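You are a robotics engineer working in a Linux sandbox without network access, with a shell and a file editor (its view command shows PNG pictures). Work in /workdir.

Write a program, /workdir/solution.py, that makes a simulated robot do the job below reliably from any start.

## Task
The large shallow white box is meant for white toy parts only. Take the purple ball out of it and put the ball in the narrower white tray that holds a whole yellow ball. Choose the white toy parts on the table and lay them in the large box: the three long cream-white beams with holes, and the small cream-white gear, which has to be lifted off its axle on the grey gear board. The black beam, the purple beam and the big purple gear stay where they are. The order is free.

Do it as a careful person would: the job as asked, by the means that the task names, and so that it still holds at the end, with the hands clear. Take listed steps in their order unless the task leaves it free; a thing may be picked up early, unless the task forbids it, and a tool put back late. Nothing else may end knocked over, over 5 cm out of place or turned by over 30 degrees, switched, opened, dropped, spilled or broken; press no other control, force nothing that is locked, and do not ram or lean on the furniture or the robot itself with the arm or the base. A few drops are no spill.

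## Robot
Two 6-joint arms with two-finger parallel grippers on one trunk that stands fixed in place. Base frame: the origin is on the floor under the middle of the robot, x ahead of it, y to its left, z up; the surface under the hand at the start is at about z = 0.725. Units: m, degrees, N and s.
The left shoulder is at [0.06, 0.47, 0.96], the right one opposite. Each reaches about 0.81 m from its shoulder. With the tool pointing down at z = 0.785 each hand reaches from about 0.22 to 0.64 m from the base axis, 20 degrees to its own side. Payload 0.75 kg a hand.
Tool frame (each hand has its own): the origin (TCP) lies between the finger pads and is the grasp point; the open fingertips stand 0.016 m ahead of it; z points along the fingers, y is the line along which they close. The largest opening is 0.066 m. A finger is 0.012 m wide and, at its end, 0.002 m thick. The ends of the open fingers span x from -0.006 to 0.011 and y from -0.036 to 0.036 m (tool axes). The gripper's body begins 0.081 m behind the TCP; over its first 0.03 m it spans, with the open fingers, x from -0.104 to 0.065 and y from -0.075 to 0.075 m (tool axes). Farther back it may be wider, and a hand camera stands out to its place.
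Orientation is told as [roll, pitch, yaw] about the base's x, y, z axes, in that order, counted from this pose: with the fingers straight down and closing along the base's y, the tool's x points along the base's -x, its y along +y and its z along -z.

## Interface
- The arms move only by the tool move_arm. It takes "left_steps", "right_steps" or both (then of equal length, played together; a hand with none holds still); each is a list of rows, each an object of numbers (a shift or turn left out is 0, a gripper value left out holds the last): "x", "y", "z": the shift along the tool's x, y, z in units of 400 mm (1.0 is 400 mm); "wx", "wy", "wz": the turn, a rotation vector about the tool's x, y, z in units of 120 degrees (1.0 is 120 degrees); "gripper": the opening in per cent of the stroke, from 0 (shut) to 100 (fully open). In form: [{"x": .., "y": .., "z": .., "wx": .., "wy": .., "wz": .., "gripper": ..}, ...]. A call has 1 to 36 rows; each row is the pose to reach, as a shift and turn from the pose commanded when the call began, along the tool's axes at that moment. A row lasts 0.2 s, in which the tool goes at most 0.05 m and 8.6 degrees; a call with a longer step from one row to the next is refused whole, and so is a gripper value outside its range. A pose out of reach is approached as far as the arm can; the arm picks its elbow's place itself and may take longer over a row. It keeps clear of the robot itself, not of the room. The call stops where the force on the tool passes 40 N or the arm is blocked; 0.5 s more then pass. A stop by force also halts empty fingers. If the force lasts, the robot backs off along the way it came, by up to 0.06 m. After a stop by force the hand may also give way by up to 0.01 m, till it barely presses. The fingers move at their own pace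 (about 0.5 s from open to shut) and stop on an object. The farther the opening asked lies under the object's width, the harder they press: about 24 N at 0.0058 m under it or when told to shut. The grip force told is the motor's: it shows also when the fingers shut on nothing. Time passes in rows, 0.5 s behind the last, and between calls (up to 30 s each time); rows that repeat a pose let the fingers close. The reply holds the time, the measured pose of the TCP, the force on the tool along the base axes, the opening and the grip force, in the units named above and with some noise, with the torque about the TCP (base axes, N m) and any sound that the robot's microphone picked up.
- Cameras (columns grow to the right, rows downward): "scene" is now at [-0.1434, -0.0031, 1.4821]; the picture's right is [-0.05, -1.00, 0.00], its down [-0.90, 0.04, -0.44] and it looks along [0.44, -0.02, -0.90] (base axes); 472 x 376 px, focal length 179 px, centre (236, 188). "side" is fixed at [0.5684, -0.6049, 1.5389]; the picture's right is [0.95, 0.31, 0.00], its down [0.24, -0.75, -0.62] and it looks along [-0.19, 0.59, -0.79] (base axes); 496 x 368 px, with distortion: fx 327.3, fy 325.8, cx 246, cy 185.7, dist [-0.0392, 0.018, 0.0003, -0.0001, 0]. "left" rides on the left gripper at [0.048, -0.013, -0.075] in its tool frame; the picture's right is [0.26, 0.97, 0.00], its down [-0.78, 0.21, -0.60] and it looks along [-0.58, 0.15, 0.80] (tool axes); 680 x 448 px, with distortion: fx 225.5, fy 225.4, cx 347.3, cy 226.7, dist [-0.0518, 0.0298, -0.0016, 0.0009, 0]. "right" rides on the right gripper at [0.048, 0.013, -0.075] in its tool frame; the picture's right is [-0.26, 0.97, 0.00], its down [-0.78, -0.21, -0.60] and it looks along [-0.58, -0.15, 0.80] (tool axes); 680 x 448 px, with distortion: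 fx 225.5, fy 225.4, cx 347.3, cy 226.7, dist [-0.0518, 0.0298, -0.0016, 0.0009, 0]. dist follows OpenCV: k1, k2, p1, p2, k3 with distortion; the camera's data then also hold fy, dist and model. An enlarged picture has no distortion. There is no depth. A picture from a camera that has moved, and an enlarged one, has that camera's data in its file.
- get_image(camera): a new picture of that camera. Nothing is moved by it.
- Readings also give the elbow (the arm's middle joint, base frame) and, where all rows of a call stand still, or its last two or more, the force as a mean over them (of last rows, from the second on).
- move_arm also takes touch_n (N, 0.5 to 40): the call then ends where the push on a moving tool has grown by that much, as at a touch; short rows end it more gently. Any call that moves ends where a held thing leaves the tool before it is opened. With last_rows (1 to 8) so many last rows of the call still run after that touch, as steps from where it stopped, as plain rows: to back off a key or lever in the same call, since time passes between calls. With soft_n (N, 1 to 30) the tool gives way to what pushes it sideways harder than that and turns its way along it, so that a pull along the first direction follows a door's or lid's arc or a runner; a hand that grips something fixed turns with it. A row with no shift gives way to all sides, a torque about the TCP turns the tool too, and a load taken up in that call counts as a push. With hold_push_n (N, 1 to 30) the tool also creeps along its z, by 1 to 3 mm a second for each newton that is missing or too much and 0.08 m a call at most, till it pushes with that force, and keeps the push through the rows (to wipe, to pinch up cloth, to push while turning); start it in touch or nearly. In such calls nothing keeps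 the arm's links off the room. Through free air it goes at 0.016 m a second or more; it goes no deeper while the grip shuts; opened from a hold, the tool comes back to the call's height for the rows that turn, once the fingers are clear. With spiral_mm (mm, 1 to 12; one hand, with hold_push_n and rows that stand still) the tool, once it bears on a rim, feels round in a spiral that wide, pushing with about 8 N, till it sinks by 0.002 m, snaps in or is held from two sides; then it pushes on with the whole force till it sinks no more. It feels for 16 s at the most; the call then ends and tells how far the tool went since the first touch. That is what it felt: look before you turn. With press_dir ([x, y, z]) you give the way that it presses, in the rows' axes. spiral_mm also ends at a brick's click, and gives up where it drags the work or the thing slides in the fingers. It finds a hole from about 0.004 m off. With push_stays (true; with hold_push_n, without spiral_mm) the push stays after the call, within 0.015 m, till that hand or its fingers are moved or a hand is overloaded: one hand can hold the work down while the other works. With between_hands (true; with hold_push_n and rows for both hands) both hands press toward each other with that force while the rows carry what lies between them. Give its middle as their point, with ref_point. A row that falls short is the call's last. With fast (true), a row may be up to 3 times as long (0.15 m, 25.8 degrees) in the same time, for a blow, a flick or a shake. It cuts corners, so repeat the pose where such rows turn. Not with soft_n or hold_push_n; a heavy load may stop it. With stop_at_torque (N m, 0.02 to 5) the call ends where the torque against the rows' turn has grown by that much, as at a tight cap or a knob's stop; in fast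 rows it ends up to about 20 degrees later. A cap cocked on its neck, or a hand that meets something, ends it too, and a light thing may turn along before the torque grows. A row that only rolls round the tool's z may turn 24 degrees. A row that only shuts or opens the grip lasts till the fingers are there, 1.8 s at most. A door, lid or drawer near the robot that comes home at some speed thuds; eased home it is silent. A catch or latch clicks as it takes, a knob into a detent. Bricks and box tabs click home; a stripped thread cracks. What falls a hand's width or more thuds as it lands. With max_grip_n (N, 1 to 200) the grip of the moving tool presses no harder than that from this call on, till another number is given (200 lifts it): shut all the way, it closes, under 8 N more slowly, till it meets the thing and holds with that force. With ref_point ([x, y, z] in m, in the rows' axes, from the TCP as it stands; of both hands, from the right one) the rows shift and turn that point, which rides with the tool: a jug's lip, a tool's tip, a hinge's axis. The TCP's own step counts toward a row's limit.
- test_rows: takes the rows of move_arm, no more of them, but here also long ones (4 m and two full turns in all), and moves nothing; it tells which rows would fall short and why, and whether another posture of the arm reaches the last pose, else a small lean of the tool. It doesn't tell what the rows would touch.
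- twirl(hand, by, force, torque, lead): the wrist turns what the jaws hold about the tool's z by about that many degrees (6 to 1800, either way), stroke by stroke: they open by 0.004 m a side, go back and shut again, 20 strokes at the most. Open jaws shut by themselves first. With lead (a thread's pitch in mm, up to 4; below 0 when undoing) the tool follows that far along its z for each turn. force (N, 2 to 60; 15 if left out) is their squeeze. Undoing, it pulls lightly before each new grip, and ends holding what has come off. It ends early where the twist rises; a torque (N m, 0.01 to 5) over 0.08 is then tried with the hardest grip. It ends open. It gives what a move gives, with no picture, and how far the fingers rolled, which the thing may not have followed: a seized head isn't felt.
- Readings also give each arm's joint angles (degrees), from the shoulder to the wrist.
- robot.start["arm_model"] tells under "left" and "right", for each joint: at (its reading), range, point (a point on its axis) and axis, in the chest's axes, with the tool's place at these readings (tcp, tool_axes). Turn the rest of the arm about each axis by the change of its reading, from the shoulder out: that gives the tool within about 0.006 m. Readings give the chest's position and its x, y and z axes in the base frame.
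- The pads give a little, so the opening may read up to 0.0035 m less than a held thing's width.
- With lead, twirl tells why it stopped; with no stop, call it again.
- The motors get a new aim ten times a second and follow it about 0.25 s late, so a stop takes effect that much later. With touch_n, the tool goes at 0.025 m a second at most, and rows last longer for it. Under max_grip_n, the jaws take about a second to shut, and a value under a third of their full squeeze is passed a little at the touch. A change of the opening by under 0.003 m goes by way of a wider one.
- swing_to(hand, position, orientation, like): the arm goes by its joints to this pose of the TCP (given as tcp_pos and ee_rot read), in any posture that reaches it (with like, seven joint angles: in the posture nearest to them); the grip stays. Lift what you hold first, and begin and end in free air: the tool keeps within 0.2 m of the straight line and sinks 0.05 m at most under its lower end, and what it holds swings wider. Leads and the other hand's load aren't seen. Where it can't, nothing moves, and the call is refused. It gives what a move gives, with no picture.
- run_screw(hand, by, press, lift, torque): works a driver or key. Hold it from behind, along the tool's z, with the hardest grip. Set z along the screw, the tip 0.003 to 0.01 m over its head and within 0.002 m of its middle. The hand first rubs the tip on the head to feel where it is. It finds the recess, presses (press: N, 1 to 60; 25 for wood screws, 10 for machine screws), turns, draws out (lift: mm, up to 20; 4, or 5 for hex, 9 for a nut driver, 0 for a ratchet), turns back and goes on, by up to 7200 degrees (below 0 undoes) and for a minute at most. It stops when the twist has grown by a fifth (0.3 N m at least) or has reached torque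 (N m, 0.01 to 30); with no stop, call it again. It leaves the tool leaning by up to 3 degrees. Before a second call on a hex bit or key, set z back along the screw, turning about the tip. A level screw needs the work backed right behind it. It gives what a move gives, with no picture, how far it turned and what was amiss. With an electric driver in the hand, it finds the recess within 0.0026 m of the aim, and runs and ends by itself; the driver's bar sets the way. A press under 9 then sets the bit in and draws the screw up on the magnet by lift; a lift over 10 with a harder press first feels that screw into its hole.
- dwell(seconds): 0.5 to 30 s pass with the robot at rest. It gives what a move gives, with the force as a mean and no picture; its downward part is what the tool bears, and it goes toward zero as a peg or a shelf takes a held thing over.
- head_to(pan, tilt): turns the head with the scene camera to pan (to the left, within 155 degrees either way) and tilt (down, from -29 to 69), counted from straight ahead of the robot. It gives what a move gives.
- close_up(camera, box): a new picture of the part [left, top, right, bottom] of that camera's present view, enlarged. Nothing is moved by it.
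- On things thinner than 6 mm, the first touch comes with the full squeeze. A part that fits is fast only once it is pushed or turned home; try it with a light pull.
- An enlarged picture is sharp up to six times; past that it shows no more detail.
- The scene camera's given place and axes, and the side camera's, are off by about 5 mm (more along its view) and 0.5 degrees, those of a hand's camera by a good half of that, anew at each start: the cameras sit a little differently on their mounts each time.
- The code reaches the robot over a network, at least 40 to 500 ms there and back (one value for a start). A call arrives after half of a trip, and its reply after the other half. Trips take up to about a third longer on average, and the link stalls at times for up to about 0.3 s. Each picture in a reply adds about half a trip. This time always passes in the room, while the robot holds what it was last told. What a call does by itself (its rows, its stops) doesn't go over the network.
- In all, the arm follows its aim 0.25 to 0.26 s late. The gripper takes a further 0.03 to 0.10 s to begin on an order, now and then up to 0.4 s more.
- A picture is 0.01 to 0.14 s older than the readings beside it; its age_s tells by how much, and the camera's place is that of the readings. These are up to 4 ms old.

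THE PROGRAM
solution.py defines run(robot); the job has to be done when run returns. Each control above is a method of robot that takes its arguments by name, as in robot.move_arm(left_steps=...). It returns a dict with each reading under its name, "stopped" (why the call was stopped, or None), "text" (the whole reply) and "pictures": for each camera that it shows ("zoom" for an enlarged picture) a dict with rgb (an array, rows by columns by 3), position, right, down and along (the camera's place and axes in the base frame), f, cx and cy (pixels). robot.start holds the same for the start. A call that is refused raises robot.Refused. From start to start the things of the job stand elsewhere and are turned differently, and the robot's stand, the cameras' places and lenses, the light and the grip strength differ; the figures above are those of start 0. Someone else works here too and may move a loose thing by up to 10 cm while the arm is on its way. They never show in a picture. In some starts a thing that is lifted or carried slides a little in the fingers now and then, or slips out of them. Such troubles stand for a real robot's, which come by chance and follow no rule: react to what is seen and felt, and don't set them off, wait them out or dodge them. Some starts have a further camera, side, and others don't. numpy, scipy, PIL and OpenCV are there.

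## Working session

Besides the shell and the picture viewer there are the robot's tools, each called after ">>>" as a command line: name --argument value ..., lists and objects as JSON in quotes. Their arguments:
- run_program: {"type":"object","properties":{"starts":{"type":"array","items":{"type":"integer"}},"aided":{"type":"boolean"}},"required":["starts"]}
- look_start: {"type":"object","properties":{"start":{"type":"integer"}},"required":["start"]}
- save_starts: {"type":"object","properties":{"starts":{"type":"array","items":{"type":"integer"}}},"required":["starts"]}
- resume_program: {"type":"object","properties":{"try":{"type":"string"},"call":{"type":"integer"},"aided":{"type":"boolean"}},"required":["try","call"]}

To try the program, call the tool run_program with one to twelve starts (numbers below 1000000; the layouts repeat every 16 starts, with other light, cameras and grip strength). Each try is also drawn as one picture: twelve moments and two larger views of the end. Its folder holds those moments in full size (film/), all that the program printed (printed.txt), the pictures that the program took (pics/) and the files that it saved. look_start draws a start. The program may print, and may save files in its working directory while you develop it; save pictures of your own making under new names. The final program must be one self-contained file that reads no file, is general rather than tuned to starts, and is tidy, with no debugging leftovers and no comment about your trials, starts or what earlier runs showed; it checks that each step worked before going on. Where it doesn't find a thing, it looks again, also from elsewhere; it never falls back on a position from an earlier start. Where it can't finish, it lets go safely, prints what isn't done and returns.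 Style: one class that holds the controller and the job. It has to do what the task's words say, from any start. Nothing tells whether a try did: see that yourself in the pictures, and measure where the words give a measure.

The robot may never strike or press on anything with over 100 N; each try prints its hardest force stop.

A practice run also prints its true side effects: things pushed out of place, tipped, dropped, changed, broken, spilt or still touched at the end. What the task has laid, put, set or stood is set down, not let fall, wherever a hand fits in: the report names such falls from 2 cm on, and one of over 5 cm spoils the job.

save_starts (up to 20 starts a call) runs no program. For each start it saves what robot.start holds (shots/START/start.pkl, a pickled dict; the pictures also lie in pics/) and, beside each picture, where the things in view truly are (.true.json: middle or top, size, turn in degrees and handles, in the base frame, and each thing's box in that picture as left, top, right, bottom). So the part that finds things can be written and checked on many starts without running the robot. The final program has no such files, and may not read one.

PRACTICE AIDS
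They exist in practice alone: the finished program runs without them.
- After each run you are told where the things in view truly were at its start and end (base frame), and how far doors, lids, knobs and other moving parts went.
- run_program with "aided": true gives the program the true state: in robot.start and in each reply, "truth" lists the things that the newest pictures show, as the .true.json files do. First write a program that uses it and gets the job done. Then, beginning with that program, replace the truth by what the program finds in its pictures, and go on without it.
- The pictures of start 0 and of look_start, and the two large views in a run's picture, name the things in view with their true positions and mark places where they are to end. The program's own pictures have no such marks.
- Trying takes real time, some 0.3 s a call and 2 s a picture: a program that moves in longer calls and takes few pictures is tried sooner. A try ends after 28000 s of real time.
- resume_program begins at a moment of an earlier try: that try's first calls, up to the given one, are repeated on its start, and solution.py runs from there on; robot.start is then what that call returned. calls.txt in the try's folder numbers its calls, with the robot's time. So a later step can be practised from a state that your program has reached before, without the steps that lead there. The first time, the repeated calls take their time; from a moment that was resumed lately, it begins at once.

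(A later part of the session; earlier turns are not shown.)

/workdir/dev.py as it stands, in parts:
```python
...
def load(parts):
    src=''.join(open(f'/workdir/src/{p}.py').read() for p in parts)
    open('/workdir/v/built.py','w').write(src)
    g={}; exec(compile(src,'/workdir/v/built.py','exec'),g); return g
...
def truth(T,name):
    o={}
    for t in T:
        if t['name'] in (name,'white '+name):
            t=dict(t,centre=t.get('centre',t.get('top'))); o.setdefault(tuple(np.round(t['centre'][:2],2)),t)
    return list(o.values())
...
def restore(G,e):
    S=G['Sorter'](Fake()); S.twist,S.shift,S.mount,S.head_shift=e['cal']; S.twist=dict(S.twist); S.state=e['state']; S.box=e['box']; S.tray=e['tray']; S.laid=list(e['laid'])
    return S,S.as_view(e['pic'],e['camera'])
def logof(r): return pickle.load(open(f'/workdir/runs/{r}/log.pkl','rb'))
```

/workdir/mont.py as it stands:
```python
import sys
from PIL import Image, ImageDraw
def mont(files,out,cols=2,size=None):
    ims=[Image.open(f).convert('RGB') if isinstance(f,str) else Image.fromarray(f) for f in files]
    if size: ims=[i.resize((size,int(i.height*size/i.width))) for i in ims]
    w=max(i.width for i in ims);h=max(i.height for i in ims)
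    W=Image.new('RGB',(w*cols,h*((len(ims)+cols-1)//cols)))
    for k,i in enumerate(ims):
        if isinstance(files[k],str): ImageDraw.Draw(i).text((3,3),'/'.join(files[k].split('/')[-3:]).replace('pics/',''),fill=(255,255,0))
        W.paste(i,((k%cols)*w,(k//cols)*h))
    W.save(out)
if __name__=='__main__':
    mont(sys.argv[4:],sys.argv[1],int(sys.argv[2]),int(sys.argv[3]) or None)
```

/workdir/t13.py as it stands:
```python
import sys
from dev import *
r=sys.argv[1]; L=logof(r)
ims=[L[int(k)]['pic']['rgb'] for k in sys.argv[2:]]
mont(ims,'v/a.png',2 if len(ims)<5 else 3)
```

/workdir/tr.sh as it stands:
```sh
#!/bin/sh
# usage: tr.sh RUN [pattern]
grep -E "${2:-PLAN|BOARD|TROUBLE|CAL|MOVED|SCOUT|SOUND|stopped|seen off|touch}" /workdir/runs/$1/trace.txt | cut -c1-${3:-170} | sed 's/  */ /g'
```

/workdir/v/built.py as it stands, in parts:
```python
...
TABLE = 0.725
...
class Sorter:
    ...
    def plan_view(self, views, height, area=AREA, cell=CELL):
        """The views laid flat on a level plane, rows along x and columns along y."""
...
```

>>> run_program --starts '[0,3,4,6]' --aided true

```text
start 0: the program ran to its end; ended at 338 s after 207 calls; force stops 0; side effects: long kit beam was let fall 3 cm into its place; picture: runs/019_start0/film.png
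truly, at the start (base frame, m): plastic ball middle [0.3, -0.07, 0.755], turned -90.0 degrees; white ball tray top [0.582, 0.204, 0.728], turned 57.0 degrees; long kit beam middle [0.261, -0.289, 0.729], turned -85.0 degrees; white empty parts tray top [0.3, -0.07, 0.728], turned -90.0 degrees; long kit beam middle [0.461, -0.331, 0.729], turned -105.0 degrees; long kit beam middle [0.38, -0.3, 0.729], turned -90.0 degrees; small gear middle [0.59, -0.105, 0.758], turned -90.0 degrees; empty parts tray middle [0.3, -0.07, 0.74], turned -90.0 degrees; long kit beam middle [0.29, -0.3, 0.729], turned -90.0 degrees; plastic ball middle [0.534, 0.16, 0.755], turned 59.0 degrees; big gear middle [0.59, -0.055, 0.758], turned -90.0 degrees; gear board middle [0.59, -0.08, 0.747], turned -90.0 degrees; ball tray middle [0.582, 0.204, 0.742], turned 57.0 degrees
truly, at the end (base frame, m): plastic ball middle [0.595, 0.227, 0.755], turned -37.0 degrees; white ball tray top [0.582, 0.204, 0.728], turned 57.0 degrees; long kit beam middle [0.264, -0.129, 0.733], turned -140.0 degrees; white empty parts tray top [0.296, -0.07, 0.728], turned -89.0 degrees; long kit beam middle [0.335, -0.099, 0.746], turned -144.0 degrees; long kit beam middle [0.295, -0.037, 0.733], turned -180.0 degrees; small gear middle [0.347, 0.005, 0.732], turned -67.0 degrees; printer front flap middle [0.52, 0.575, 0.935], turned to -0.0 degrees (shut 0.0, open 88.0); long kit beam middle [0.29, -0.3, 0.729], turned -90.0 degrees; print key middle [0.624, 0.427, 1.151], slid to -0.0 (shut 0.0, open 0.002); stop key middle [0.626, 0.394, 1.151], slid to -0.0 (shut 0.0, open 0.002); funnel middle [0.32, 0.64, 0.787], turned -90.0 degrees
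truly, parts that move: printer front flap turns from 0 (shut) to 88 (open) degrees: -0 at the start, -0 to -0 on the way, -0 at the end; print key slides from 0 (shut) to 2 (open) mm: -0 at the start, -0 to -0 on the way, -0 at the end; stop key slides from 0 (shut) to 2 (open) mm: -0 at the start, -0 to -0 on the way, -0 at the end; printer power switch turns from 0 (shut) to 24 (open) degrees: 24 at the start, 24 to 24 on the way, 24 at the end; printer paper drawer slides from 0 (shut) to 310 (open) mm: 0 at the start, 0 to 0 on the way, 0 at the end
Trying again: it slipped out of the fingers
Trying again: it slipped out of the fingers
Trying again: it slipped out of the fingers

start 3: the program ran to its end; ended at 580 s after 395 calls; force stops 0; side effects: long kit beam was let fall 2 cm into its place; picture: runs/019_start3/film.png
truly, at the start (base frame, m): plastic ball middle [0.38, -0.164, 0.755], turned -90.0 degrees; white ball tray top [0.562, 0.063, 0.728], turned -91.0 degrees; long kit beam middle [0.254, -0.392, 0.729], turned -62.0 degrees; white empty parts tray top [0.38, -0.164, 0.728], turned -90.0 degrees; long kit beam middle [0.6, -0.333, 0.729], turned -75.0 degrees; long kit beam middle [0.561, -0.436, 0.729], turned -175.0 degrees; small gear middle [0.59, -0.155, 0.758], turned -90.0 degrees; empty parts tray middle [0.38, -0.164, 0.74], turned -90.0 degrees; long kit beam middle [0.37, -0.394, 0.729], turned -90.0 degrees; ball tray middle [0.562, 0.063, 0.742], turned -91.0 degrees; big gear middle [0.59, -0.105, 0.758], turned -90.0 degrees; plastic ball middle [0.579, 0.125, 0.755], turned -89.0 degrees; gear board middle [0.59, -0.13, 0.747], turned -90.0 degrees
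truly, at the end (base frame, m): plastic ball middle [0.535, 0.044, 0.755], turned -62.0 degrees; white ball tray top [0.561, 0.063, 0.728], turned -91.0 degrees; long kit beam middle [0.336, -0.205, 0.749], turned -23.0 degrees; white empty parts tray top [0.382, -0.162, 0.728], turned -90.0 degrees; long kit beam middle [0.381, -0.079, 0.733], turned -1.0 degrees; long kit beam middle [0.383, -0.105, 0.733], turned 180.0 degrees; small gear middle [0.416, -0.215, 0.737], turned 178.0 degrees; printer front flap middle [0.52, 0.525, 0.935], turned to -0.0 degrees (shut 0.0, open 88.0); long kit beam middle [0.37, -0.394, 0.729], turned -90.0 degrees; print key middle [0.624, 0.377, 1.151], slid to -0.0 (shut 0.0, open 0.002); funnel middle [0.32, 0.59, 0.787], turned -90.0 degrees; stop key middle [0.626, 0.344, 1.151], slid to -0.0 (shut 0.0, open 0.002); printer power switch middle [0.52, 0.341, 0.791], turned to 24.0 degrees (shut 0.0, open 24.0); empty parts tray middle [0.382, -0.162, 0.74], turned -90.0 degrees
truly, parts that move: printer front flap turns from 0 (shut) to 88 (open) degrees: -0 at the start, -0 to -0 on the way, -0 at the end; print key slides from 0 (shut) to 2 (open) mm: -0 at the start, -0 to -0 on the way, -0 at the end; stop key slides from 0 (shut) to 2 (open) mm: -0 at the start, -0 to -0 on the way, -0 at the end; printer power switch turns from 0 (shut) to 24 (open) degrees: 24 at the start, 24 to 24 on the way, 24 at the end
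Trying again: it slipped out of the fingers
Trying again: it slipped out of the fingers
Trying again: it slipped out of the fingers
Trying again: it slipped out of the fingers
Trying again: no arm can bring the beam there
Trying again: no arm can bring the beam there
Trying again: no arm can bring the beam there
Trying again: no arm can bring the beam there
Trying again: no arm can bring the beam there
Trying again: no arm can bring the beam there
Trying again: no arm can bring the beam there
Trying again: no arm can bring the beam there
Trying again: no arm can bring the beam there
Not done: a white beam into the large box

start 4: the program ran to its end; ended at 582 s after 307 calls; force stops 0; side effects: empty tray was pushed out of place; long kit beam was let fall 2 cm into its place; picture: runs/019_start4/film.png
truly, at the start (base frame, m): plastic ball middle [0.255, 0.156, 0.755], turned -45.0 degrees; white ball tray top [0.297, 0.479, 0.728], turned 3.0 degrees; long kit beam middle [0.385, -0.071, 0.729], turned -61.0 degrees; white empty parts tray top [0.255, 0.156, 0.728], turned -45.0 degrees; long kit beam middle [0.532, 0.176, 0.729], turned 18.0 degrees; long kit beam middle [0.474, 0.049, 0.729], turned -45.0 degrees; small gear middle [0.492, 0.343, 0.758], turned -45.0 degrees; long kit beam middle [0.41, -0.014, 0.729], turned -45.0 degrees; empty parts tray middle [0.255, 0.156, 0.74], turned -45.0 degrees; big gear middle [0.456, 0.379, 0.758], turned -45.0 degrees; ball tray middle [0.297, 0.479, 0.742], turned 3.0 degrees; plastic ball middle [0.234, 0.492, 0.755], turned 5.0 degrees; gear board middle [0.474, 0.361, 0.747], turned -45.0 degrees; long kit beam middle [0.523, 0.495, 0.729], turned -55.0 degrees; stop key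 middle [0.164, 0.721, 1.151], slid to -0.0 (shut 0.0, open 0.002)
truly, at the end (base frame, m): plastic ball middle [0.328, 0.492, 0.755], turned 162.0 degrees; white ball tray top [0.294, 0.496, 0.728], turned 1.0 degrees; long kit beam middle [0.272, 0.331, 0.733], turned -79.0 degrees; white empty parts tray top [0.217, 0.295, 0.728], turned 20.0 degrees; long kit beam middle [0.265, 0.29, 0.74], turned -52.0 degrees; long kit beam middle [0.303, 0.326, 0.733], turned -76.0 degrees; small gear middle [0.228, 0.267, 0.732], turned 0.0 degrees; stop key middle [0.164, 0.721, 1.151], slid to -0.0 (shut 0.0, open 0.002); plastic ball middle [0.228, 0.519, 0.755], turned -9.0 degrees; ball tray middle [0.294, 0.496, 0.742], turned 1.0 degrees; empty parts tray middle [0.217, 0.295, 0.74], turned 20.0 degrees; big gear middle [0.456, 0.379, 0.758], turned -44.0 degrees; gear board middle [0.474, 0.361, 0.747], turned -44.0 degrees
truly, parts that move: stop key slides from 0 (shut) to 2 (open) mm: -0 at the start, -0 to -0 on the way, -0 at the end; printer power switch turns from 0 (shut) to 24 (open) degrees: 24 at the start, 24 to 24 on the way, 24 at the end
Trying again: it slipped out of the fingers
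Trying again: it slipped out of the fingers
Trying again: it slipped out of the fingers
Trying again: it slipped out of the fingers
Trying again: no gear is seen there

start 6: the program ran to its end; ended at 313 s after 228 calls; force stops 0; side effects: none; picture: runs/019_start6/film.png
truly, at the start (base frame, m): plastic ball middle [0.378, -0.12, 0.755], turned -90.0 degrees; white ball tray top [0.628, 0.153, 0.728], turned -125.0 degrees; long kit beam middle [0.3, -0.358, 0.729], turned 120.0 degrees; white empty parts tray top [0.378, -0.12, 0.728], turned -90.0 degrees; long kit beam middle [0.65, -0.311, 0.729], turned 63.0 degrees; long kit beam middle [0.51, -0.295, 0.729], turned 92.0 degrees; small gear middle [0.64, -0.155, 0.758], turned -90.0 degrees; long kit beam middle [0.368, -0.35, 0.729], turned -90.0 degrees; empty parts tray middle [0.378, -0.12, 0.74], turned -90.0 degrees
truly, at the end (base frame, m): plastic ball middle [0.588, 0.103, 0.755], turned -62.0 degrees; white ball tray top [0.628, 0.153, 0.728], turned -125.0 degrees; long kit beam middle [0.328, -0.124, 0.733], turned -88.0 degrees; white empty parts tray top [0.379, -0.113, 0.728], turned -89.0 degrees; long kit beam middle [0.399, -0.12, 0.733], turned 92.0 degrees; long kit beam middle [0.36, -0.124, 0.733], turned 93.0 degrees; small gear middle [0.432, -0.075, 0.732], turned -161.0 degrees; long kit beam middle [0.368, -0.35, 0.729], turned -90.0 degrees; printer front flap middle [0.57, 0.525, 0.935], turned to -0.0 degrees (shut 0.0, open 88.0); funnel middle [0.37, 0.59, 0.787], turned -90.0 degrees; print key middle [0.674, 0.377, 1.151], slid to -0.0 (shut 0.0, open 0.002); stop key middle [0.676, 0.344, 1.151], slid to -0.0 (shut 0.0, open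 0.002)
truly, parts that move: printer front flap turns from 0 (shut) to 88 (open) degrees: -0 at the start, -0 to -0 on the way, -0 at the end; print key slides from 0 (shut) to 2 (open) mm: -0 at the start, -0 to -0 on the way, -0 at the end; stop key slides from 0 (shut) to 2 (open) mm: -0 at the start, -0 to -0 on the way, -0 at the end; printer power switch turns from 0 (shut) to 24 (open) degrees: 24 at the start, 24 to 24 on the way, 24 at the end
Trying again: it slipped out of the fingers
Trying again: it slipped out of the fingers
Trying again: it slipped out of the fingers
```

```bash
cd /workdir; for s in 0 3 4 6; do echo == $s; ./tr.sh 019_start$s "FAULT|PLAN|LAID|TROUBLE|MOVED|SCOUT|CRASH" 150; done
```

```text
== 0
 11.1 PLAN ball tray 0.32 left [-0. 0. 0.028] pitch 12 roll 0 head -66
 27.6 PLAN ball tray 0.41 left [-0. 0.001 0.028] pitch 16 roll 0 head -66
 53.6 FAULT drop at [0.396 0.036 0.829]
 56.9 TROUBLE it slipped out of the fingers pic 12
 65.4 PLAN ball tray 0.49 left [0. 0. 0.028] pitch 12 roll 0 head -132
 119.7 PLAN beam box 6.94 right [-0.001 0.027 0.017] pitch 15 roll 7 head 95
 133.2 PLAN beam box 4.6 right [-0.001 0.029 0.017] pitch 5 roll 7 head 95
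 161.9 FAULT drop at [ 0.284 -0.118 0.788]
 166.2 TROUBLE it slipped out of the fingers pic 30
 174.0 PLAN beam box 2.99 right [0. 0. 0.016] pitch 0 roll 0 head 90
 227.6 LAID beam [ 0.293 -0.037 0.728] 360 pic 39
 233.2 PLAN beam box 1.47 right [0. 0. 0.016] pitch 0 roll 0 head 76
 266.6 FAULT drop at [ 0.335 -0.092 0.789]
 270.6 TROUBLE it slipped out of the fingers pic 44
 278.8 PLAN gear box 6.4 right [-0.001 -0.001 0.006] pitch 28 roll -11 head 90
 304.2 FAULT map box [ -1. -30. 0.]
 311.0 MOVED box [ 2. 30. -0.] 0.0
 329.7 LAID gear [0.331 0.009 0.728] 0 pic 57
== 3
 9.6 PLAN ball tray 6.87 right [0. 0. 0.028] pitch 0 roll 0 head 45
 9.6 PLAN ball box 0.92 right [0. 0. 0.028] pitch 0 roll 0 head 45
 23.4 PLAN ball box 0.92 right [0. 0. 0.028] pitch 0 roll 0 head 45
 39.3 FAULT drop at [ 0.36 -0.153 0.783]
 44.4 TROUBLE it slipped out of the fingers pic 12
 52.2 PLAN ball tray 5.35 left [-0.001 0.001 0.028] pitch 40 roll 0 head -54
 52.2 PLAN ball box 0.94 right [0. 0. 0.028] pitch 0 roll 0 head 72
 95.5 PLAN ball tray 1.99 left [-0. 0.001 0.028] pitch 28 roll 0 head -65
 105.8 PLAN ball tray 2.55 left [-0. 0.001 0.028] pitch 32 roll 0 head -70
 143.9 PLAN beam box 2.09 right [-0.001 -0. 0.017] pitch 0 roll 7 head -75
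 180.4 FAULT drop at [ 0.539 -0.311 0.791]
 184.1 TROUBLE it slipped out of the fingers pic 38
 192.4 PLAN beam box 1.47 right [0. 0. 0.016] pitch 0 roll 0 head -49
 243.5 LAID beam [ 0.366 -0.084 0.728] 180 pic 47
 248.5 PLAN beam box 0.95 right [0. 0. 0.016] pitch 0 roll 0 head 5
 279.6 FAULT drop at [ 0.517 -0.376 0.791]
 283.2 TROUBLE it slipped out of the fingers pic 52
 292.3 PLAN beam box 0.96 right [0. 0. 0.016] pitch 0 roll 0 head 4
 338.6 LAID beam [ 0.366 -0.113 0.728] 360 pic 61
 343.4 PLAN beam box 2.46 right [ 0.016 -0.029 0.017] pitch -15 roll 0 head -62
 372.2 FAULT drop at [ 0.351 -0.23 0.785]
 375.9 TROUBLE it slipped out of the fingers pic 66
 383.3 SCOUT
 392.0 PLAN beam box inf None
 392.0 TROUBLE no arm can bring the beam there pic 70
 397.9 SCOUT
 406.4 PLAN beam box inf None
 406.4 TROUBLE no arm can bring the beam there pic 74
 412.3 SCOUT
 422.0 PLAN beam box inf None
 422.0 TROUBLE no arm can bring the beam there pic 78
 427.9 SCOUT
 435.8 PLAN gear box 2.38 right [-0. -0.001 0.006] pitch 28 roll -5 head 91
 452.7 FAULT map box [78. 57. 0.]
 461.7 MOVED box [-78. -57. -0.] 0.0
 478.8 LAID gear [ 0.403 -0.219 0.728] 0 pic 92
 485.1 SCOUT
 492.9 PLAN beam box inf None
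 492.9 TROUBLE no arm can bring the beam there pic 96
 499.1 SCOUT
 506.7 PLAN beam box inf None
 506.7 TROUBLE no arm can bring the beam there pic 100
 512.8 SCOUT
 519.9 PLAN beam box inf None
 519.9 TROUBLE no arm can bring the beam there pic 104
 526.0 SCOUT
 534.2 PLAN beam box inf None
 534.2 TROUBLE no arm can bring the beam there pic 108
 540.5 SCOUT
 549.8 PLAN beam box inf None
 549.8 TROUBLE no arm can bring the beam there pic 112
 555.8 SCOUT
 563.3 PLAN beam box inf None
 563.3 TROUBLE no arm can bring the beam there pic 116
 569.4 SCOUT
== 4
 10.9 PLAN ball tray 0.12 left [ 0. -0. 0.028] pitch -12 roll 0 head -37
 29.4 PLAN ball tray 0.13 left [ 0. -0. 0.028] pitch -16 roll 0 head -37
 54.4 FAULT drop at [0.287 0.24 0.81 ]
 58.3 TROUBLE it slipped out of the fingers pic 12
 66.3 PLAN ball tray 4.0 left [0. 0. 0.028] pitch 8 roll 0 head -135
 111.9 MOVED tray [-3. 16. 0.] -2.9
 134.3 PLAN beam box 1.76 left [-0.014 -0.005 0.016] pitch 0 roll 0 head 18
 171.5 FAULT drop at [0.406 0.263 0.792]
 174.9 TROUBLE it slipped out of the fingers pic 28
 183.5 PLAN beam box 3.64 left [-0.014 0.03 0.017] pitch 15 roll -7 head -62
 247.0 LAID beam [0.299 0.326 0.728] 110 pic 37
 254.3 PLAN beam box 5.66 left [-0.011 0.011 0.016] pitch 5 roll 0 head -44
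 291.2 FAULT drop at [0.457 0.095 0.79 ]
 294.6 TROUBLE it slipped out of the fingers pic 42
 304.0 PLAN beam box 4.72 left [-0.001 -0.001 0.017] pitch 0 roll 7 head -47
 365.6 LAID beam [0.312 0.331 0.728] 110 pic 51
 371.2 PLAN beam box 5.68 left [ 0.003 -0.001 0.017] pitch -15 roll -7 head -44
 405.5 FAULT drop at [0.293 0.289 0.791]
 409.0 TROUBLE it slipped out of the fingers pic 56
 417.1 SCOUT
 465.6 PLAN gear box 2.65 left [ 0.001 -0.001 0.006] pitch -20 roll 0 head -45
 501.5 FAULT map box [50. -5. 0.]
 508.9 MOVED box [-50. 5. 0.] -0.2
 534.3 LAID gear [0.237 0.265 0.728] 0 pic 78
 534.3 TROUBLE no gear is seen there pic 78
 542.6 SCOUT
== 6
 9.8 PLAN ball tray 2.4 left [-0.001 0.001 0.028] pitch 36 roll 0 head -61
 23.1 PLAN ball tray 2.4 left [-0.001 0.001 0.028] pitch 36 roll 0 head -61
 45.8 FAULT drop at [0.596 0.104 0.81 ]
 49.5 TROUBLE it slipped out of the fingers pic 12
 57.7 PLAN beam box 1.7 right [ 0.001 -0.002 0.017] pitch -10 roll 0 head -60
 69.8 PLAN beam box 1.63 right [ 0.001 -0.002 0.017] pitch -10 roll 0 head -60
 117.7 LAID beam [ 0.329 -0.128 0.728] 270 pic 26
 122.4 PLAN beam box 2.75 right [-0.009 -0.018 0.017] pitch 25 roll 0 head 63
 150.8 FAULT drop at [ 0.528 -0.247 0.791]
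 153.5 TROUBLE it slipped out of the fingers pic 31
 163.2 PLAN beam box 2.22 right [ 0.002 -0.03 0.016] pitch 0 roll 0 head 93
 192.4 FAULT map box [ 40. -50. 0.]
 196.3 MOVED box [-40. 50. -0.] 0.1
 213.7 LAID beam [ 0.365 -0.128 0.728] 90 pic 43
 218.6 PLAN beam box 2.79 right [0. 0. 0.016] pitch 0 roll 0 head 86
 247.3 FAULT drop at [ 0.403 -0.127 0.791]
 250.1 TROUBLE it slipped out of the fingers pic 48
 258.1 PLAN gear box 11.85 right [-0.001 -0.002 0.005] pitch 36 roll -10 head 88
 280.0 FAULT map box [32. 12. 0.]
 290.5 MOVED box [-34. -12. -0.] 0.0
 305.6 LAID gear [ 0.44 -0.082 0.728] 0 pic 61
```

View /workdir/runs/019_start4/film.png

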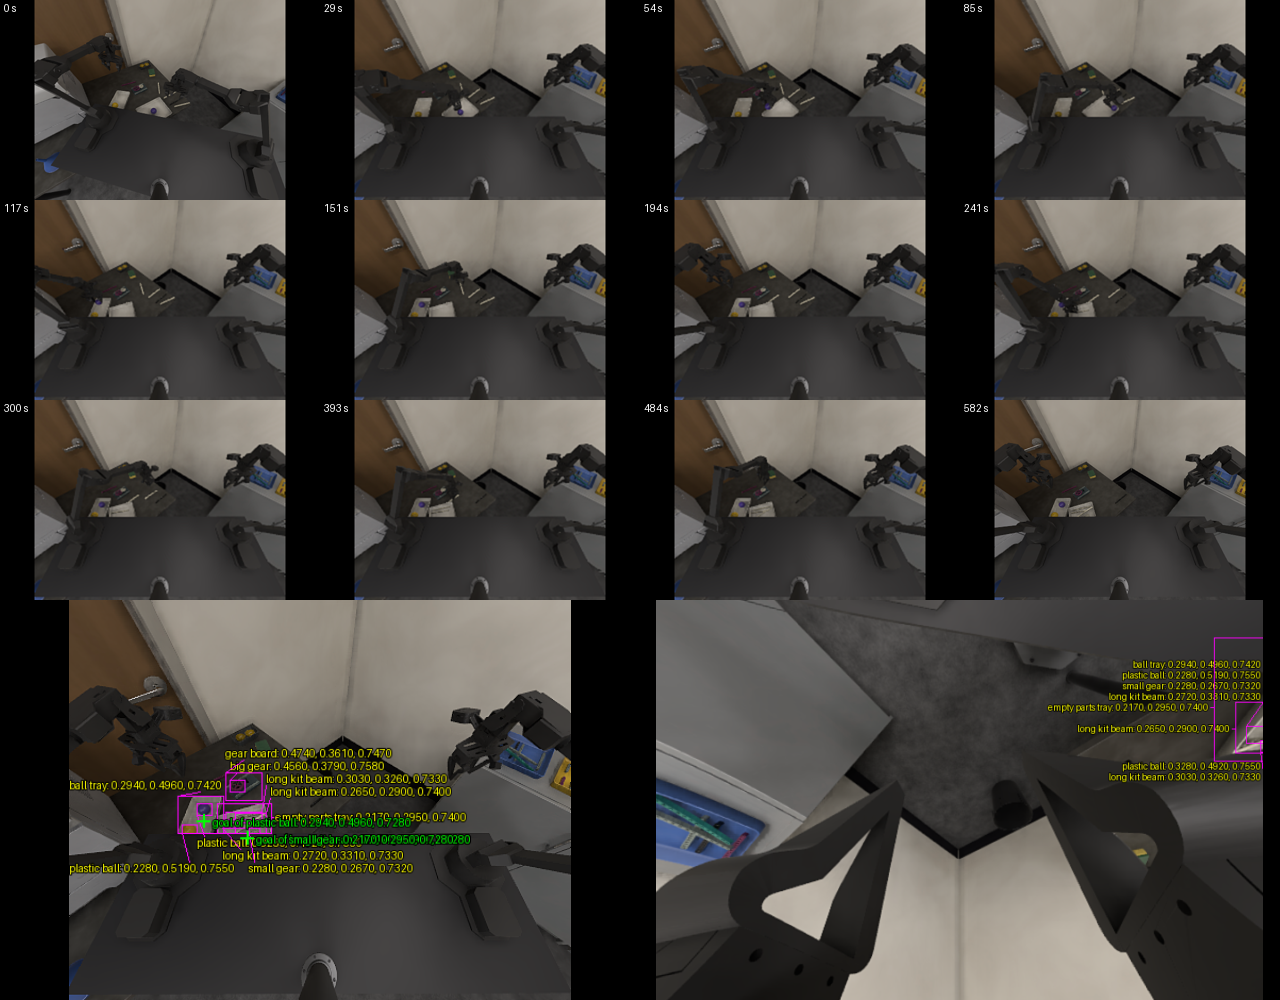

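```bash
cd /workdir && awk '$1>60 && $1<135' runs/019_start4/trace.txt | sed 's/  */ /g' | cut -c1-210
```

```text
 61.5 send r open 0.066 w 0.0659 p [ 0.2537 -0.4 1.079 ] F [0.6, 0.1, -0.1] 
 63.4 go l [0.287 0.241 0.87 ] err [-0.7 1.1 -2. ] q [-39 21 105 -14 65 -6] w 0.0151 F [-0.8, 2.2, -9.6]
 66.3 go l [0.258 0.402 1.073] err [-0.2 -2.6 0.7] q [-13 -18 103 -8 96 5] w 0.0151 F [1.1, -2.2, -8.1]
 66.3 SURVEY pic 13 box(0.287,0.160,136|0.82,1.00) tray(0.305,0.483,4|0.89,1.00) ball(0.304,0.051,-0|0.99,1.00) yellow ball(0.240,0.496,0|0.86,1.00) gear(0.502,0.350,0|0.97,0.91) beam(0.546,0.184,18|1.00,1.00) 
 66.3 PLAN ball tray 4.0 left [0. 0. 0.028] pitch 8 roll 0 head -135
 73.7 send l open 0.066 w 0.0659 p [0.2579 0.4018 1.0764] F [5.1, -2.1, 0.1] 
 79.7 go l [0.312 0.059 0.835] err [-1.5 1.8 -2.3] q [-52 44 75 -19 62 90] w 0.0659 F [-9.9, 13.3, 1.1]
 81.2 go l [0.312 0.059 0.835] err [-0.3 -0.8 2.4] q [-53 44 75 -19 62 90] w 0.0659 F [-0.2, 0.5, -7.6]
 81.2 fit ball [0.3042 0.0474 0.7336] d [3. 5.1 5.7] 0.0 s 0.98 m 0.95 v 1.0 pic 16
 83.5 send l open 0.066 w 0.0659 p [0.3124 0.0576 0.8392] F [0.6, 0.8, -8.6] 
 85.2 go l [0.304 0.048 0.802] err [-0.7 -0.7 1.2] q [-54 49 74 -19 59 90] w 0.0659 F [-5.3, 8.6, 4.7]
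 85.2 fit ball [0.3025 0.0473 0.7326] d [-1.7 -0.1 -0.9] -0.0 s 0.99 m 0.95 v 1.0 pic 17
 90.7 go l [0.303 0.047 0.793] err [ 0.2 -0.9 -1.2] q [-54 50 74 -20 57 90] w 0.0659 F [-3.4, 5.6, 3.7]
 92.8 go l [0.303 0.047 0.761] err [-1.3 2.2 -1.3] q [-54 53 75 -21 53 92] w 0.0659 F [2.1, -4.1, 4.0]
 99.1 send l open 0.0 w 0.0524 p [0.3017 0.0494 0.7591] F [-5.4, 5.7, 6.2] 
 101.4 go l [0.302 0.049 0.783] err [ 1.7 0. -0.4] q [-54 50 75 -20 56 90] w 0.0527 F [0.3, -0.7, -11.0]
 101.4 PUT
 103.4 go l [0.303 0.049 0.81 ] err [-0.6 1.3 -3.5] q [-54 48 74 -19 59 89] w 0.0537 F [-0.3, 1.2, -13.3]
 110.4 go l [0.341 0.486 0.81 ] err [-4.1 -1.2 0.7] q [ 9 18 125 -14 41 16] w 0.0502 F [-11.3, -2.6, 1.5]
 111.9 go l [0.341 0.486 0.803] err [0.6 0.1 1.1] q [ 9 19 124 -14 40 16] w 0.0502 F [-10.1, -1.8, 3.9]
 111.9 MOVED tray [-3. 16. 0.] -2.9
 115.6 go l [0.338 0.5 0.803] err [0.7 0.7 1.3] q [ 12 19 125 -13 39 15] w 0.0502 F [12.0, 1.3, 0.1]
 119.7 go l [0.338 0.5 0.774] err [-0.4 0.2 -1.7] q [ 12 25 125 -16 33 18] w 0.0502 F [4.8, 0.6, 6.8]
 121.4 go l [0.338 0.5 0.762] err [-0.5 -1.2 0.3] q [ 12 27 126 -17 31 19] w 0.0502 F [3.8, 1.9, 5.5]
 125.4 touch err [ 0.5 -1.4 4.5] [0.9, 1.2, -2.0] [(6.3, 5.5), (4.1, 11.9), (3.7, 21.1), (4.5, -2.0)]
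 127.1 send l open 0.06520000000000001 w 0.0651 p [0.3389 0.4989 0.7608] F [0.8, 1.2, -9.3] 
 129.1 go l [0.338 0.5 0.796] err [1.8 0.3 0.3] q [ 12 20 125 -14 38 16] w 0.0651 F [-3.4, 0.7, -10.6]
 131.2 go l [0.34 0.5 0.87] err [-1.8 0.7 -0.5] q [ 12 8 121 -11 54 11] w 0.0651 F [-0.4, -0.6, -10.3]
 134.3 go l [0.258 0.402 1.073] err [1.2 0.9 0.5] q [-11 -18 103 -9 96 7] w 0.0651 F [2.1, 0.4, -9.2]
 134.3 SURVEY pic 24 box(0.225,0.299,20|0.74,1.00) tray(0.302,0.500,1|0.85,1.00) ball(0.338,0.497,0|0.98,1.00) yellow ball(0.234,0.523,0|0.83,1.00) gear(0.502,0.350,0|0.97,0.91) beam(0.546,0.184,18|1.00,1.00) b
 134.3 PLAN beam box 1.76 left [-0.014 -0.005 0.016] pitch 0 roll 0 head 18
```

```bash
cd /workdir && python3 t13.py 019_start4 13 16 17 18; python3 - <<'EOF'
from dev import *
np.set_printoptions(precision=3)
L=logof('019_start4')
for k in range(12,26):
    print(k,L[k]['tag'],L[k]['camera'],round(L[k]['state']['time']),[(t['name'][:7],t['centre'],t.get('tilt')) for t in L[k]['truth'] if t['name'] in('plastic ball','empty parts tray') and t['centre'][1]<.48])
EOF
```

```text
12 take left 42 [('plastic', [0.255, 0.156, 0.755], 0), ('empty p', [0.255, 0.156, 0.74], 0)]
13 survey scene 66 [('plastic', [0.294, 0.047, 0.755], 112), ('empty p', [0.278, 0.156, 0.74], 0)]
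14 survey scene 66 [('plastic', [0.294, 0.047, 0.755], 112), ('empty p', [0.278, 0.156, 0.74], 0)]
15 survey scene 66 [('plastic', [0.294, 0.047, 0.755], 112), ('empty p', [0.278, 0.156, 0.74], 0)]
16 take left 81 [('plastic', [0.294, 0.047, 0.755], 112), ('empty p', [0.278, 0.156, 0.74], 0)]
17 take left 85 [('plastic', [0.294, 0.047, 0.755], 112), ('empty p', [0.278, 0.156, 0.74], 0)]
18 put scene 112 [('empty p', [0.216, 0.295, 0.74], 0)]
19 put scene 112 [('empty p', [0.216, 0.295, 0.74], 0)]
20 put scene 112 [('empty p', [0.216, 0.295, 0.74], 0)]
21 put scene 116 [('empty p', [0.216, 0.295, 0.74], 0)]
22 put scene 116 [('empty p', [0.216, 0.295, 0.74], 0)]
23 put scene 116 [('empty p', [0.216, 0.295, 0.74], 0)]
24 survey scene 134 [('empty p', [0.216, 0.295, 0.74], 0)]
25 survey scene 134 [('empty p', [0.216, 0.295, 0.74], 0)]
```

View /workdir/v/a.png

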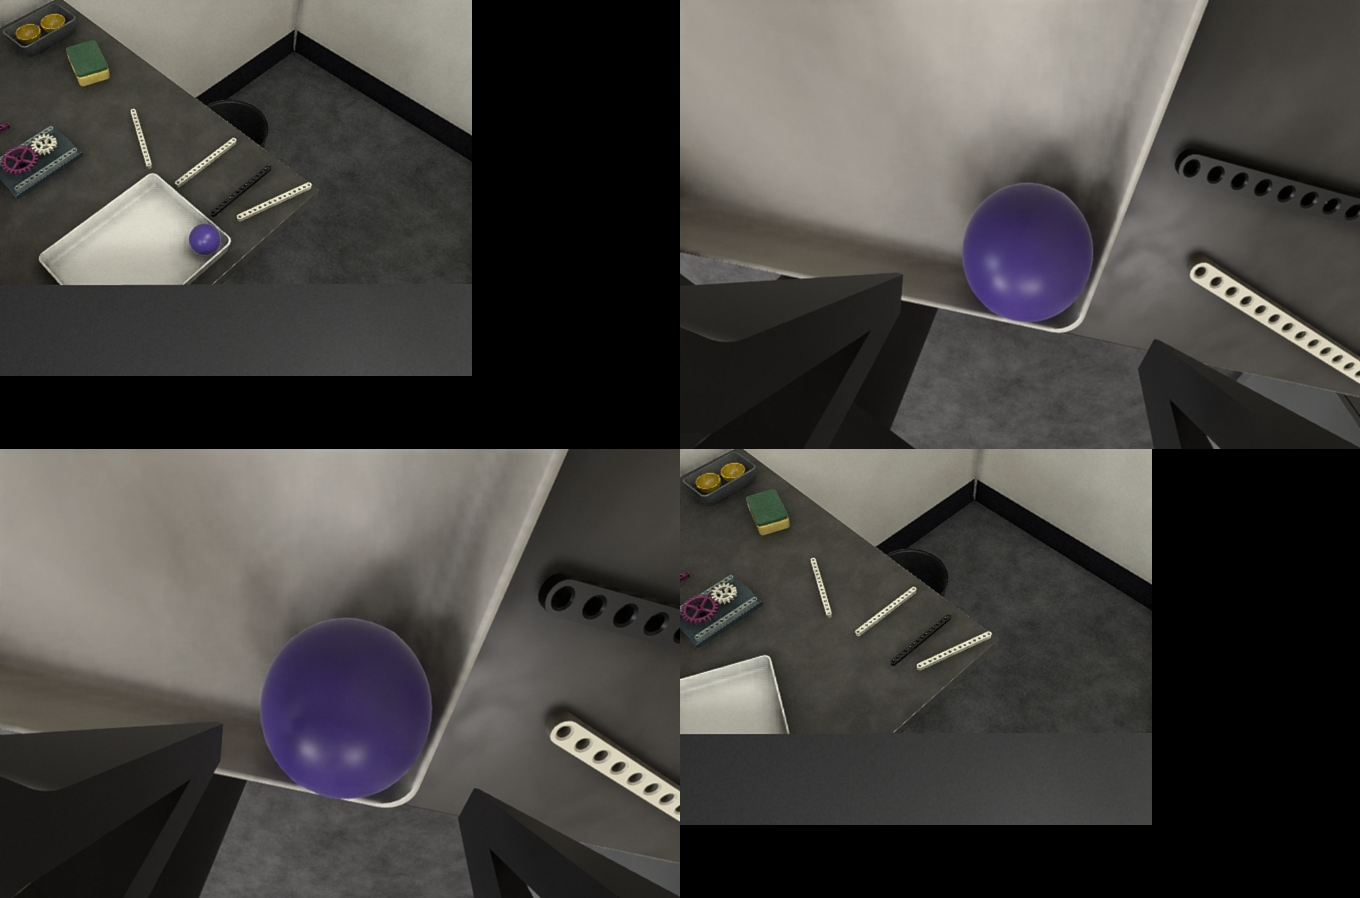

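```bash
cd /workdir && grep -h "send . open 0.0 " runs/01[178]_*/trace.txt | awk '{for(i=1;i<=NF;i++) if($i=="w") print $(i+1)}' | sort -n | uniq -c | awk '{printf "%s x%s, ",$2,$1}'; echo; python3 - <<'EOF'
from dev import *
np.set_printoptions(precision=3)
ims=[]
for r,k in (('019_start0',45),('019_start0',57),('019_start3',67),('019_start3',70),('019_start4',57),('019_start4',78)):
    e=logof(r)[k]; ims.append(e['pic']['rgb']); print(r,k,e['camera'],[(t['centre'],t['yaw'],t['tilt']) for t in truth(e['truth'],'long kit beam') if t['centre'][2]>.73])
mont(ims,'v/a.png',2)
EOF
./tr.sh 019_start3 "SURVEY" 500 | sed -n 8,11p; ./tr.sh 019_start4 "SURVEY" 500 | tail -2
```

```text
0.0064 x1, 0.0081 x17, 0.0082 x15, 0.0083 x34, 0.0084 x29, 0.0085 x7, 0.0086 x4, 0.0101 x1, 0.0105 x1, 0.0138 x1, 0.014 x1, 0.0207 x1, 0.0407 x2, 0.041 x2, 0.0411 x2, 0.0412 x1, 0.0413 x2, 0.0414 x7, 0.0415 x1, 0.0417 x1, 0.0418 x2, 0.0419 x1, 0.042 x2, 0.0422 x1, 0.0424 x1, 0.0426 x1, 0.0429 x3, 0.043 x1, 0.0431 x1, 0.0433 x1, 0.0434 x1, 0.0435 x3, 0.0479 x1, 0.048 x1, 0.0481 x1, 0.0482 x4, 0.0486 x2, 0.0487 x1, 0.0489 x2, 0.049 x6, 0.0491 x4, 0.0492 x4, 0.0493 x3, 0.0494 x2, 0.0495 x2, 0.0496 x3, 0.0502 x1, 
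019_start0 45 scene [([0.266, -0.129, 0.733], -140.0, 180), ([0.344, -0.1, 0.747], -147.0, 13), ([0.299, -0.037, 0.733], 180.0, 0)]
019_start0 57 right [([0.264, -0.129, 0.733], -140.0, 180), ([0.335, -0.099, 0.746], -144.0, 12), ([0.295, -0.037, 0.733], -180.0, 0)]
019_start3 67 scene [([0.334, -0.206, 0.749], -23.0, 95), ([0.38, -0.08, 0.733], -1.0, 180), ([0.382, -0.106, 0.733], 179.0, 0)]
019_start3 70 right [([0.334, -0.206, 0.749], -23.0, 95), ([0.38, -0.08, 0.733], -1.0, 180), ([0.382, -0.106, 0.733], 179.0, 0)]
019_start4 57 scene [([0.272, 0.332, 0.733], -79.0, 0), ([0.265, 0.29, 0.74], -52.0, 81), ([0.303, 0.326, 0.733], -76.0, 0)]
019_start4 78 left [([0.272, 0.331, 0.733], -79.0, 0), ([0.265, 0.29, 0.74], -52.0, 81), ([0.303, 0.326, 0.733], -76.0, 0)]
 343.4 SURVEY pic 62 box(0.366,-0.163,90|1.00,1.00) tray(0.546,0.064,89|0.98,1.00) ball(0.522,0.045,0|0.99,1.00) yellow ball(0.566,0.127,0|1.00,1.00) gear(0.576,-0.155,-0|0.98,0.97) beam(0.242,-0.393,118|0.78,1.00) big gear(0.576,-0.104,0|0.95,0.85) beam(0.363,-0.108,0|0.00,0.00) beam(0.351,-0.078,178|0.00,0.00)
 383.3 SURVEY pic 67 box(0.366,-0.163,90|1.00,1.00) tray(0.546,0.064,89|0.98,1.00) ball(0.522,0.045,0|0.99,1.00) yellow ball(0.566,0.127,0|1.00,1.00) gear(0.576,-0.155,-0|0.98,0.97) big gear(0.576,-0.104,0|0.95,0.85) beam(0.362,-0.108,179|0.00,0.00) beam(0.348,-0.078,178|0.00,0.00)
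 392.0 SURVEY pic 68 box(0.366,-0.163,90|1.00,1.00) tray(0.546,0.064,89|0.98,1.00) ball(0.522,0.045,0|0.99,1.00) yellow ball(0.566,0.127,0|1.00,1.00) gear(0.576,-0.155,-0|0.98,0.97) beam(0.169,-0.284,91|0.75,0.95) big gear(0.576,-0.104,0|0.95,0.85) beam(0.362,-0.108,179|0.00,0.00) beam(0.348,-0.078,178|0.00,0.00)
 397.9 SURVEY pic 71 box(0.366,-0.163,90|1.00,1.00) tray(0.546,0.064,89|0.98,1.00) ball(0.522,0.045,0|0.99,1.00) yellow ball(0.566,0.127,0|1.00,1.00) gear(0.576,-0.155,-0|0.97,0.97) big gear(0.576,-0.104,0|0.95,0.87) beam(0.363,-0.108,179|0.00,0.00) beam(0.349,-0.078,179|0.00,0.00)
 567.3 SURVEY pic 82 box(0.225,0.299,20|0.74,1.00) tray(0.302,0.500,1|0.85,1.00) ball(0.338,0.497,0|0.98,1.00) yellow ball(0.234,0.523,0|0.83,1.00) big gear(0.466,0.386,0|0.96,0.94) beam(0.325,0.308,103|0.00,0.00) beam(0.290,0.321,105|0.00,0.00) beam(0.276,0.284,130|0.00,0.00)
 575.1 SURVEY pic 83 box(0.225,0.299,20|0.74,1.00) tray(0.302,0.500,1|0.85,1.00) ball(0.338,0.497,0|0.98,1.00) yellow ball(0.234,0.523,0|0.83,1.00) big gear(0.469,0.371,0|0.92,1.00) beam(0.325,0.308,103|0.00,0.00) beam(0.290,0.321,105|0.00,0.00) beam(0.276,0.284,130|0.00,0.00) gear(0.245,0.256,0|0.00,0.00)
```

View /workdir/v/a.png

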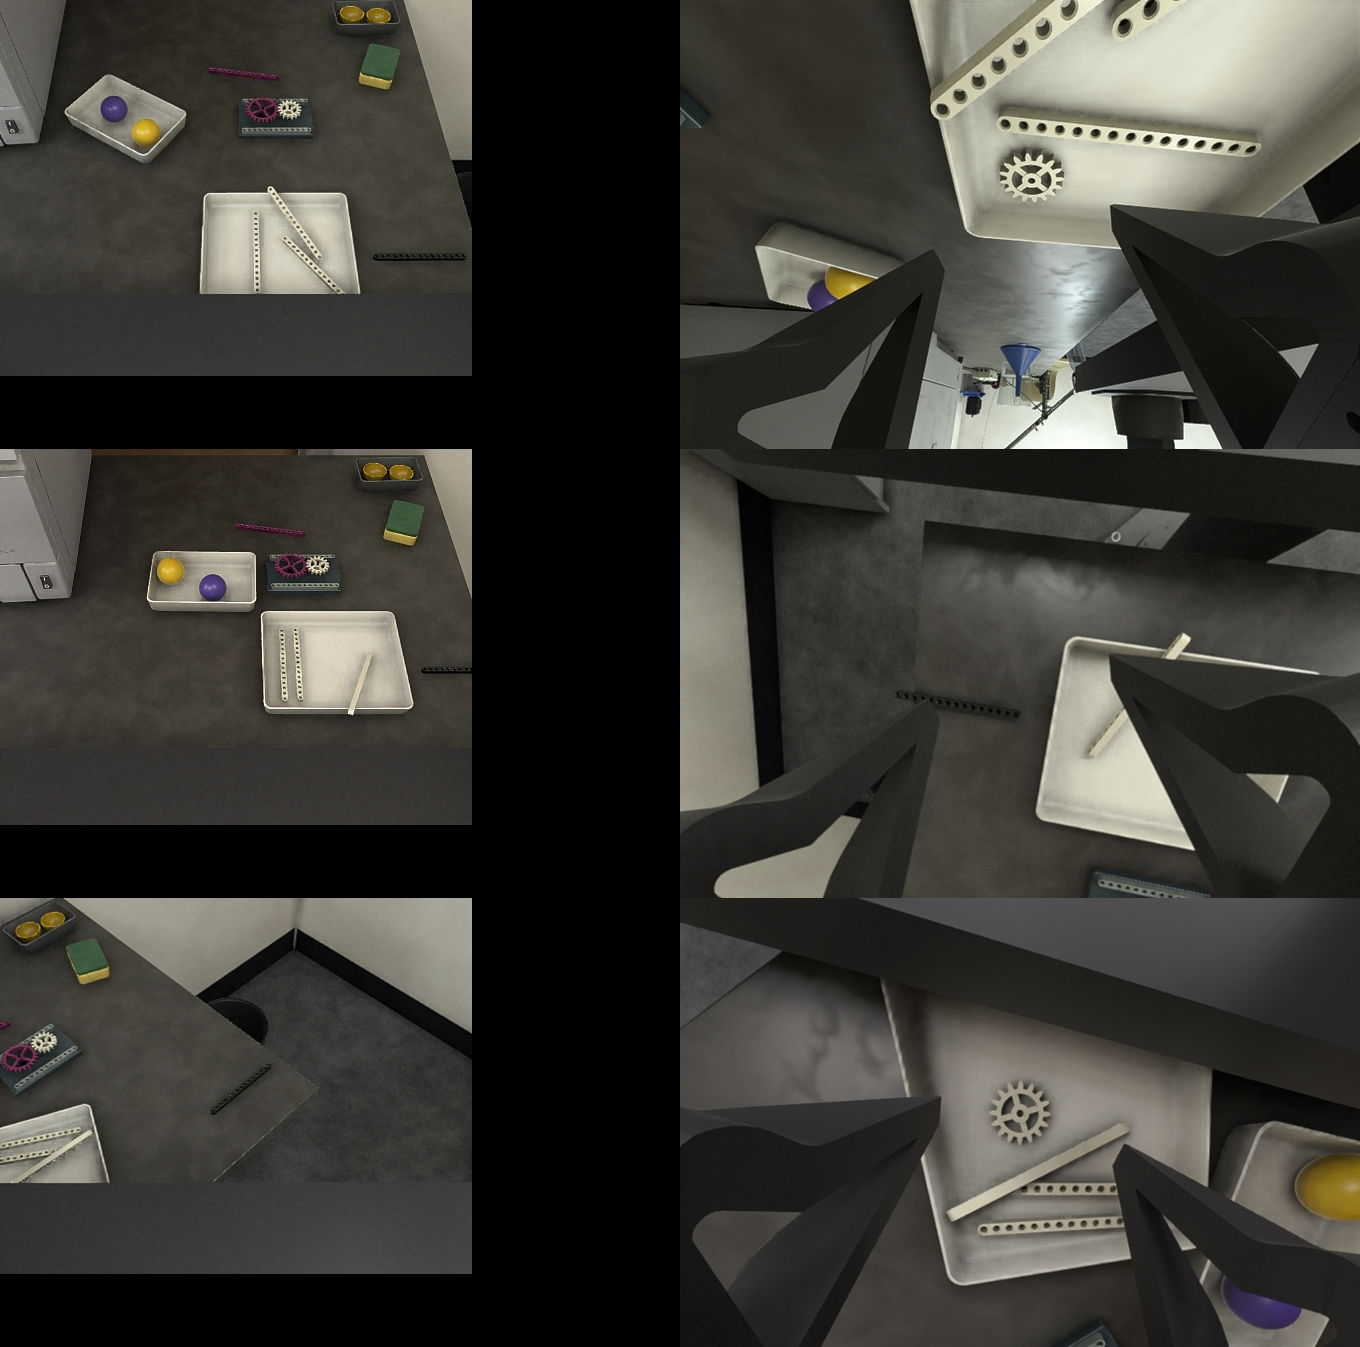

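```bash
cd /workdir && cat > t19.py <<'EOF'
from dev import *
G=load(['head','motion','vision','calib','survey','plan','job']); TABLE=.725
cases=(('019_start0',45,3),('019_start0',57,1),('019_start3',67,3),('019_start3',70,1),('019_start4',57,3),('019_start4',78,1))
ims=[]
for r,k,n in cases:
    L=logof(r); S,_=restore(G,L[k]); vs=[restore(G,e)[1] for e in L[k:k+n]]
    m=S.box['place'][:2]; plan=S.plan_view(vs,TABLE+.009,(m[:,None]+[-.16,.16]).ravel(),.0015)
    lg=np.log(plan['rgb']+12); seen=plan['seen']&(G['outside'](S.box,plan['grid'])<-.007)
    y=cv2.GaussianBlur((lg[...,0]+lg[...,1])/2-lg[...,2],(0,0),1); y0=np.median(y[seen])
    disc=cv2.getStructuringElement(cv2.MORPH_ELLIPSE,(7,7))
    holes=cv2.morphologyEx(np.where(seen,np.log(plan['rgb'].mean(2)+12),0),cv2.MORPH_BLACKHAT,disc)
    g=lambda a:np.dstack([np.clip(a,0,255).astype(np.uint8)]*3)
    ims+=[plan['rgb'].astype(np.uint8),g((y-y0)*1000*plan['seen']+60),g(holes*1000*seen)]
mont([np.ascontiguousarray(i[::-1,::-1]) for i in ims],'v/a.png',6,260)
EOF
python3 t19.py
```

```text
(no output)
```

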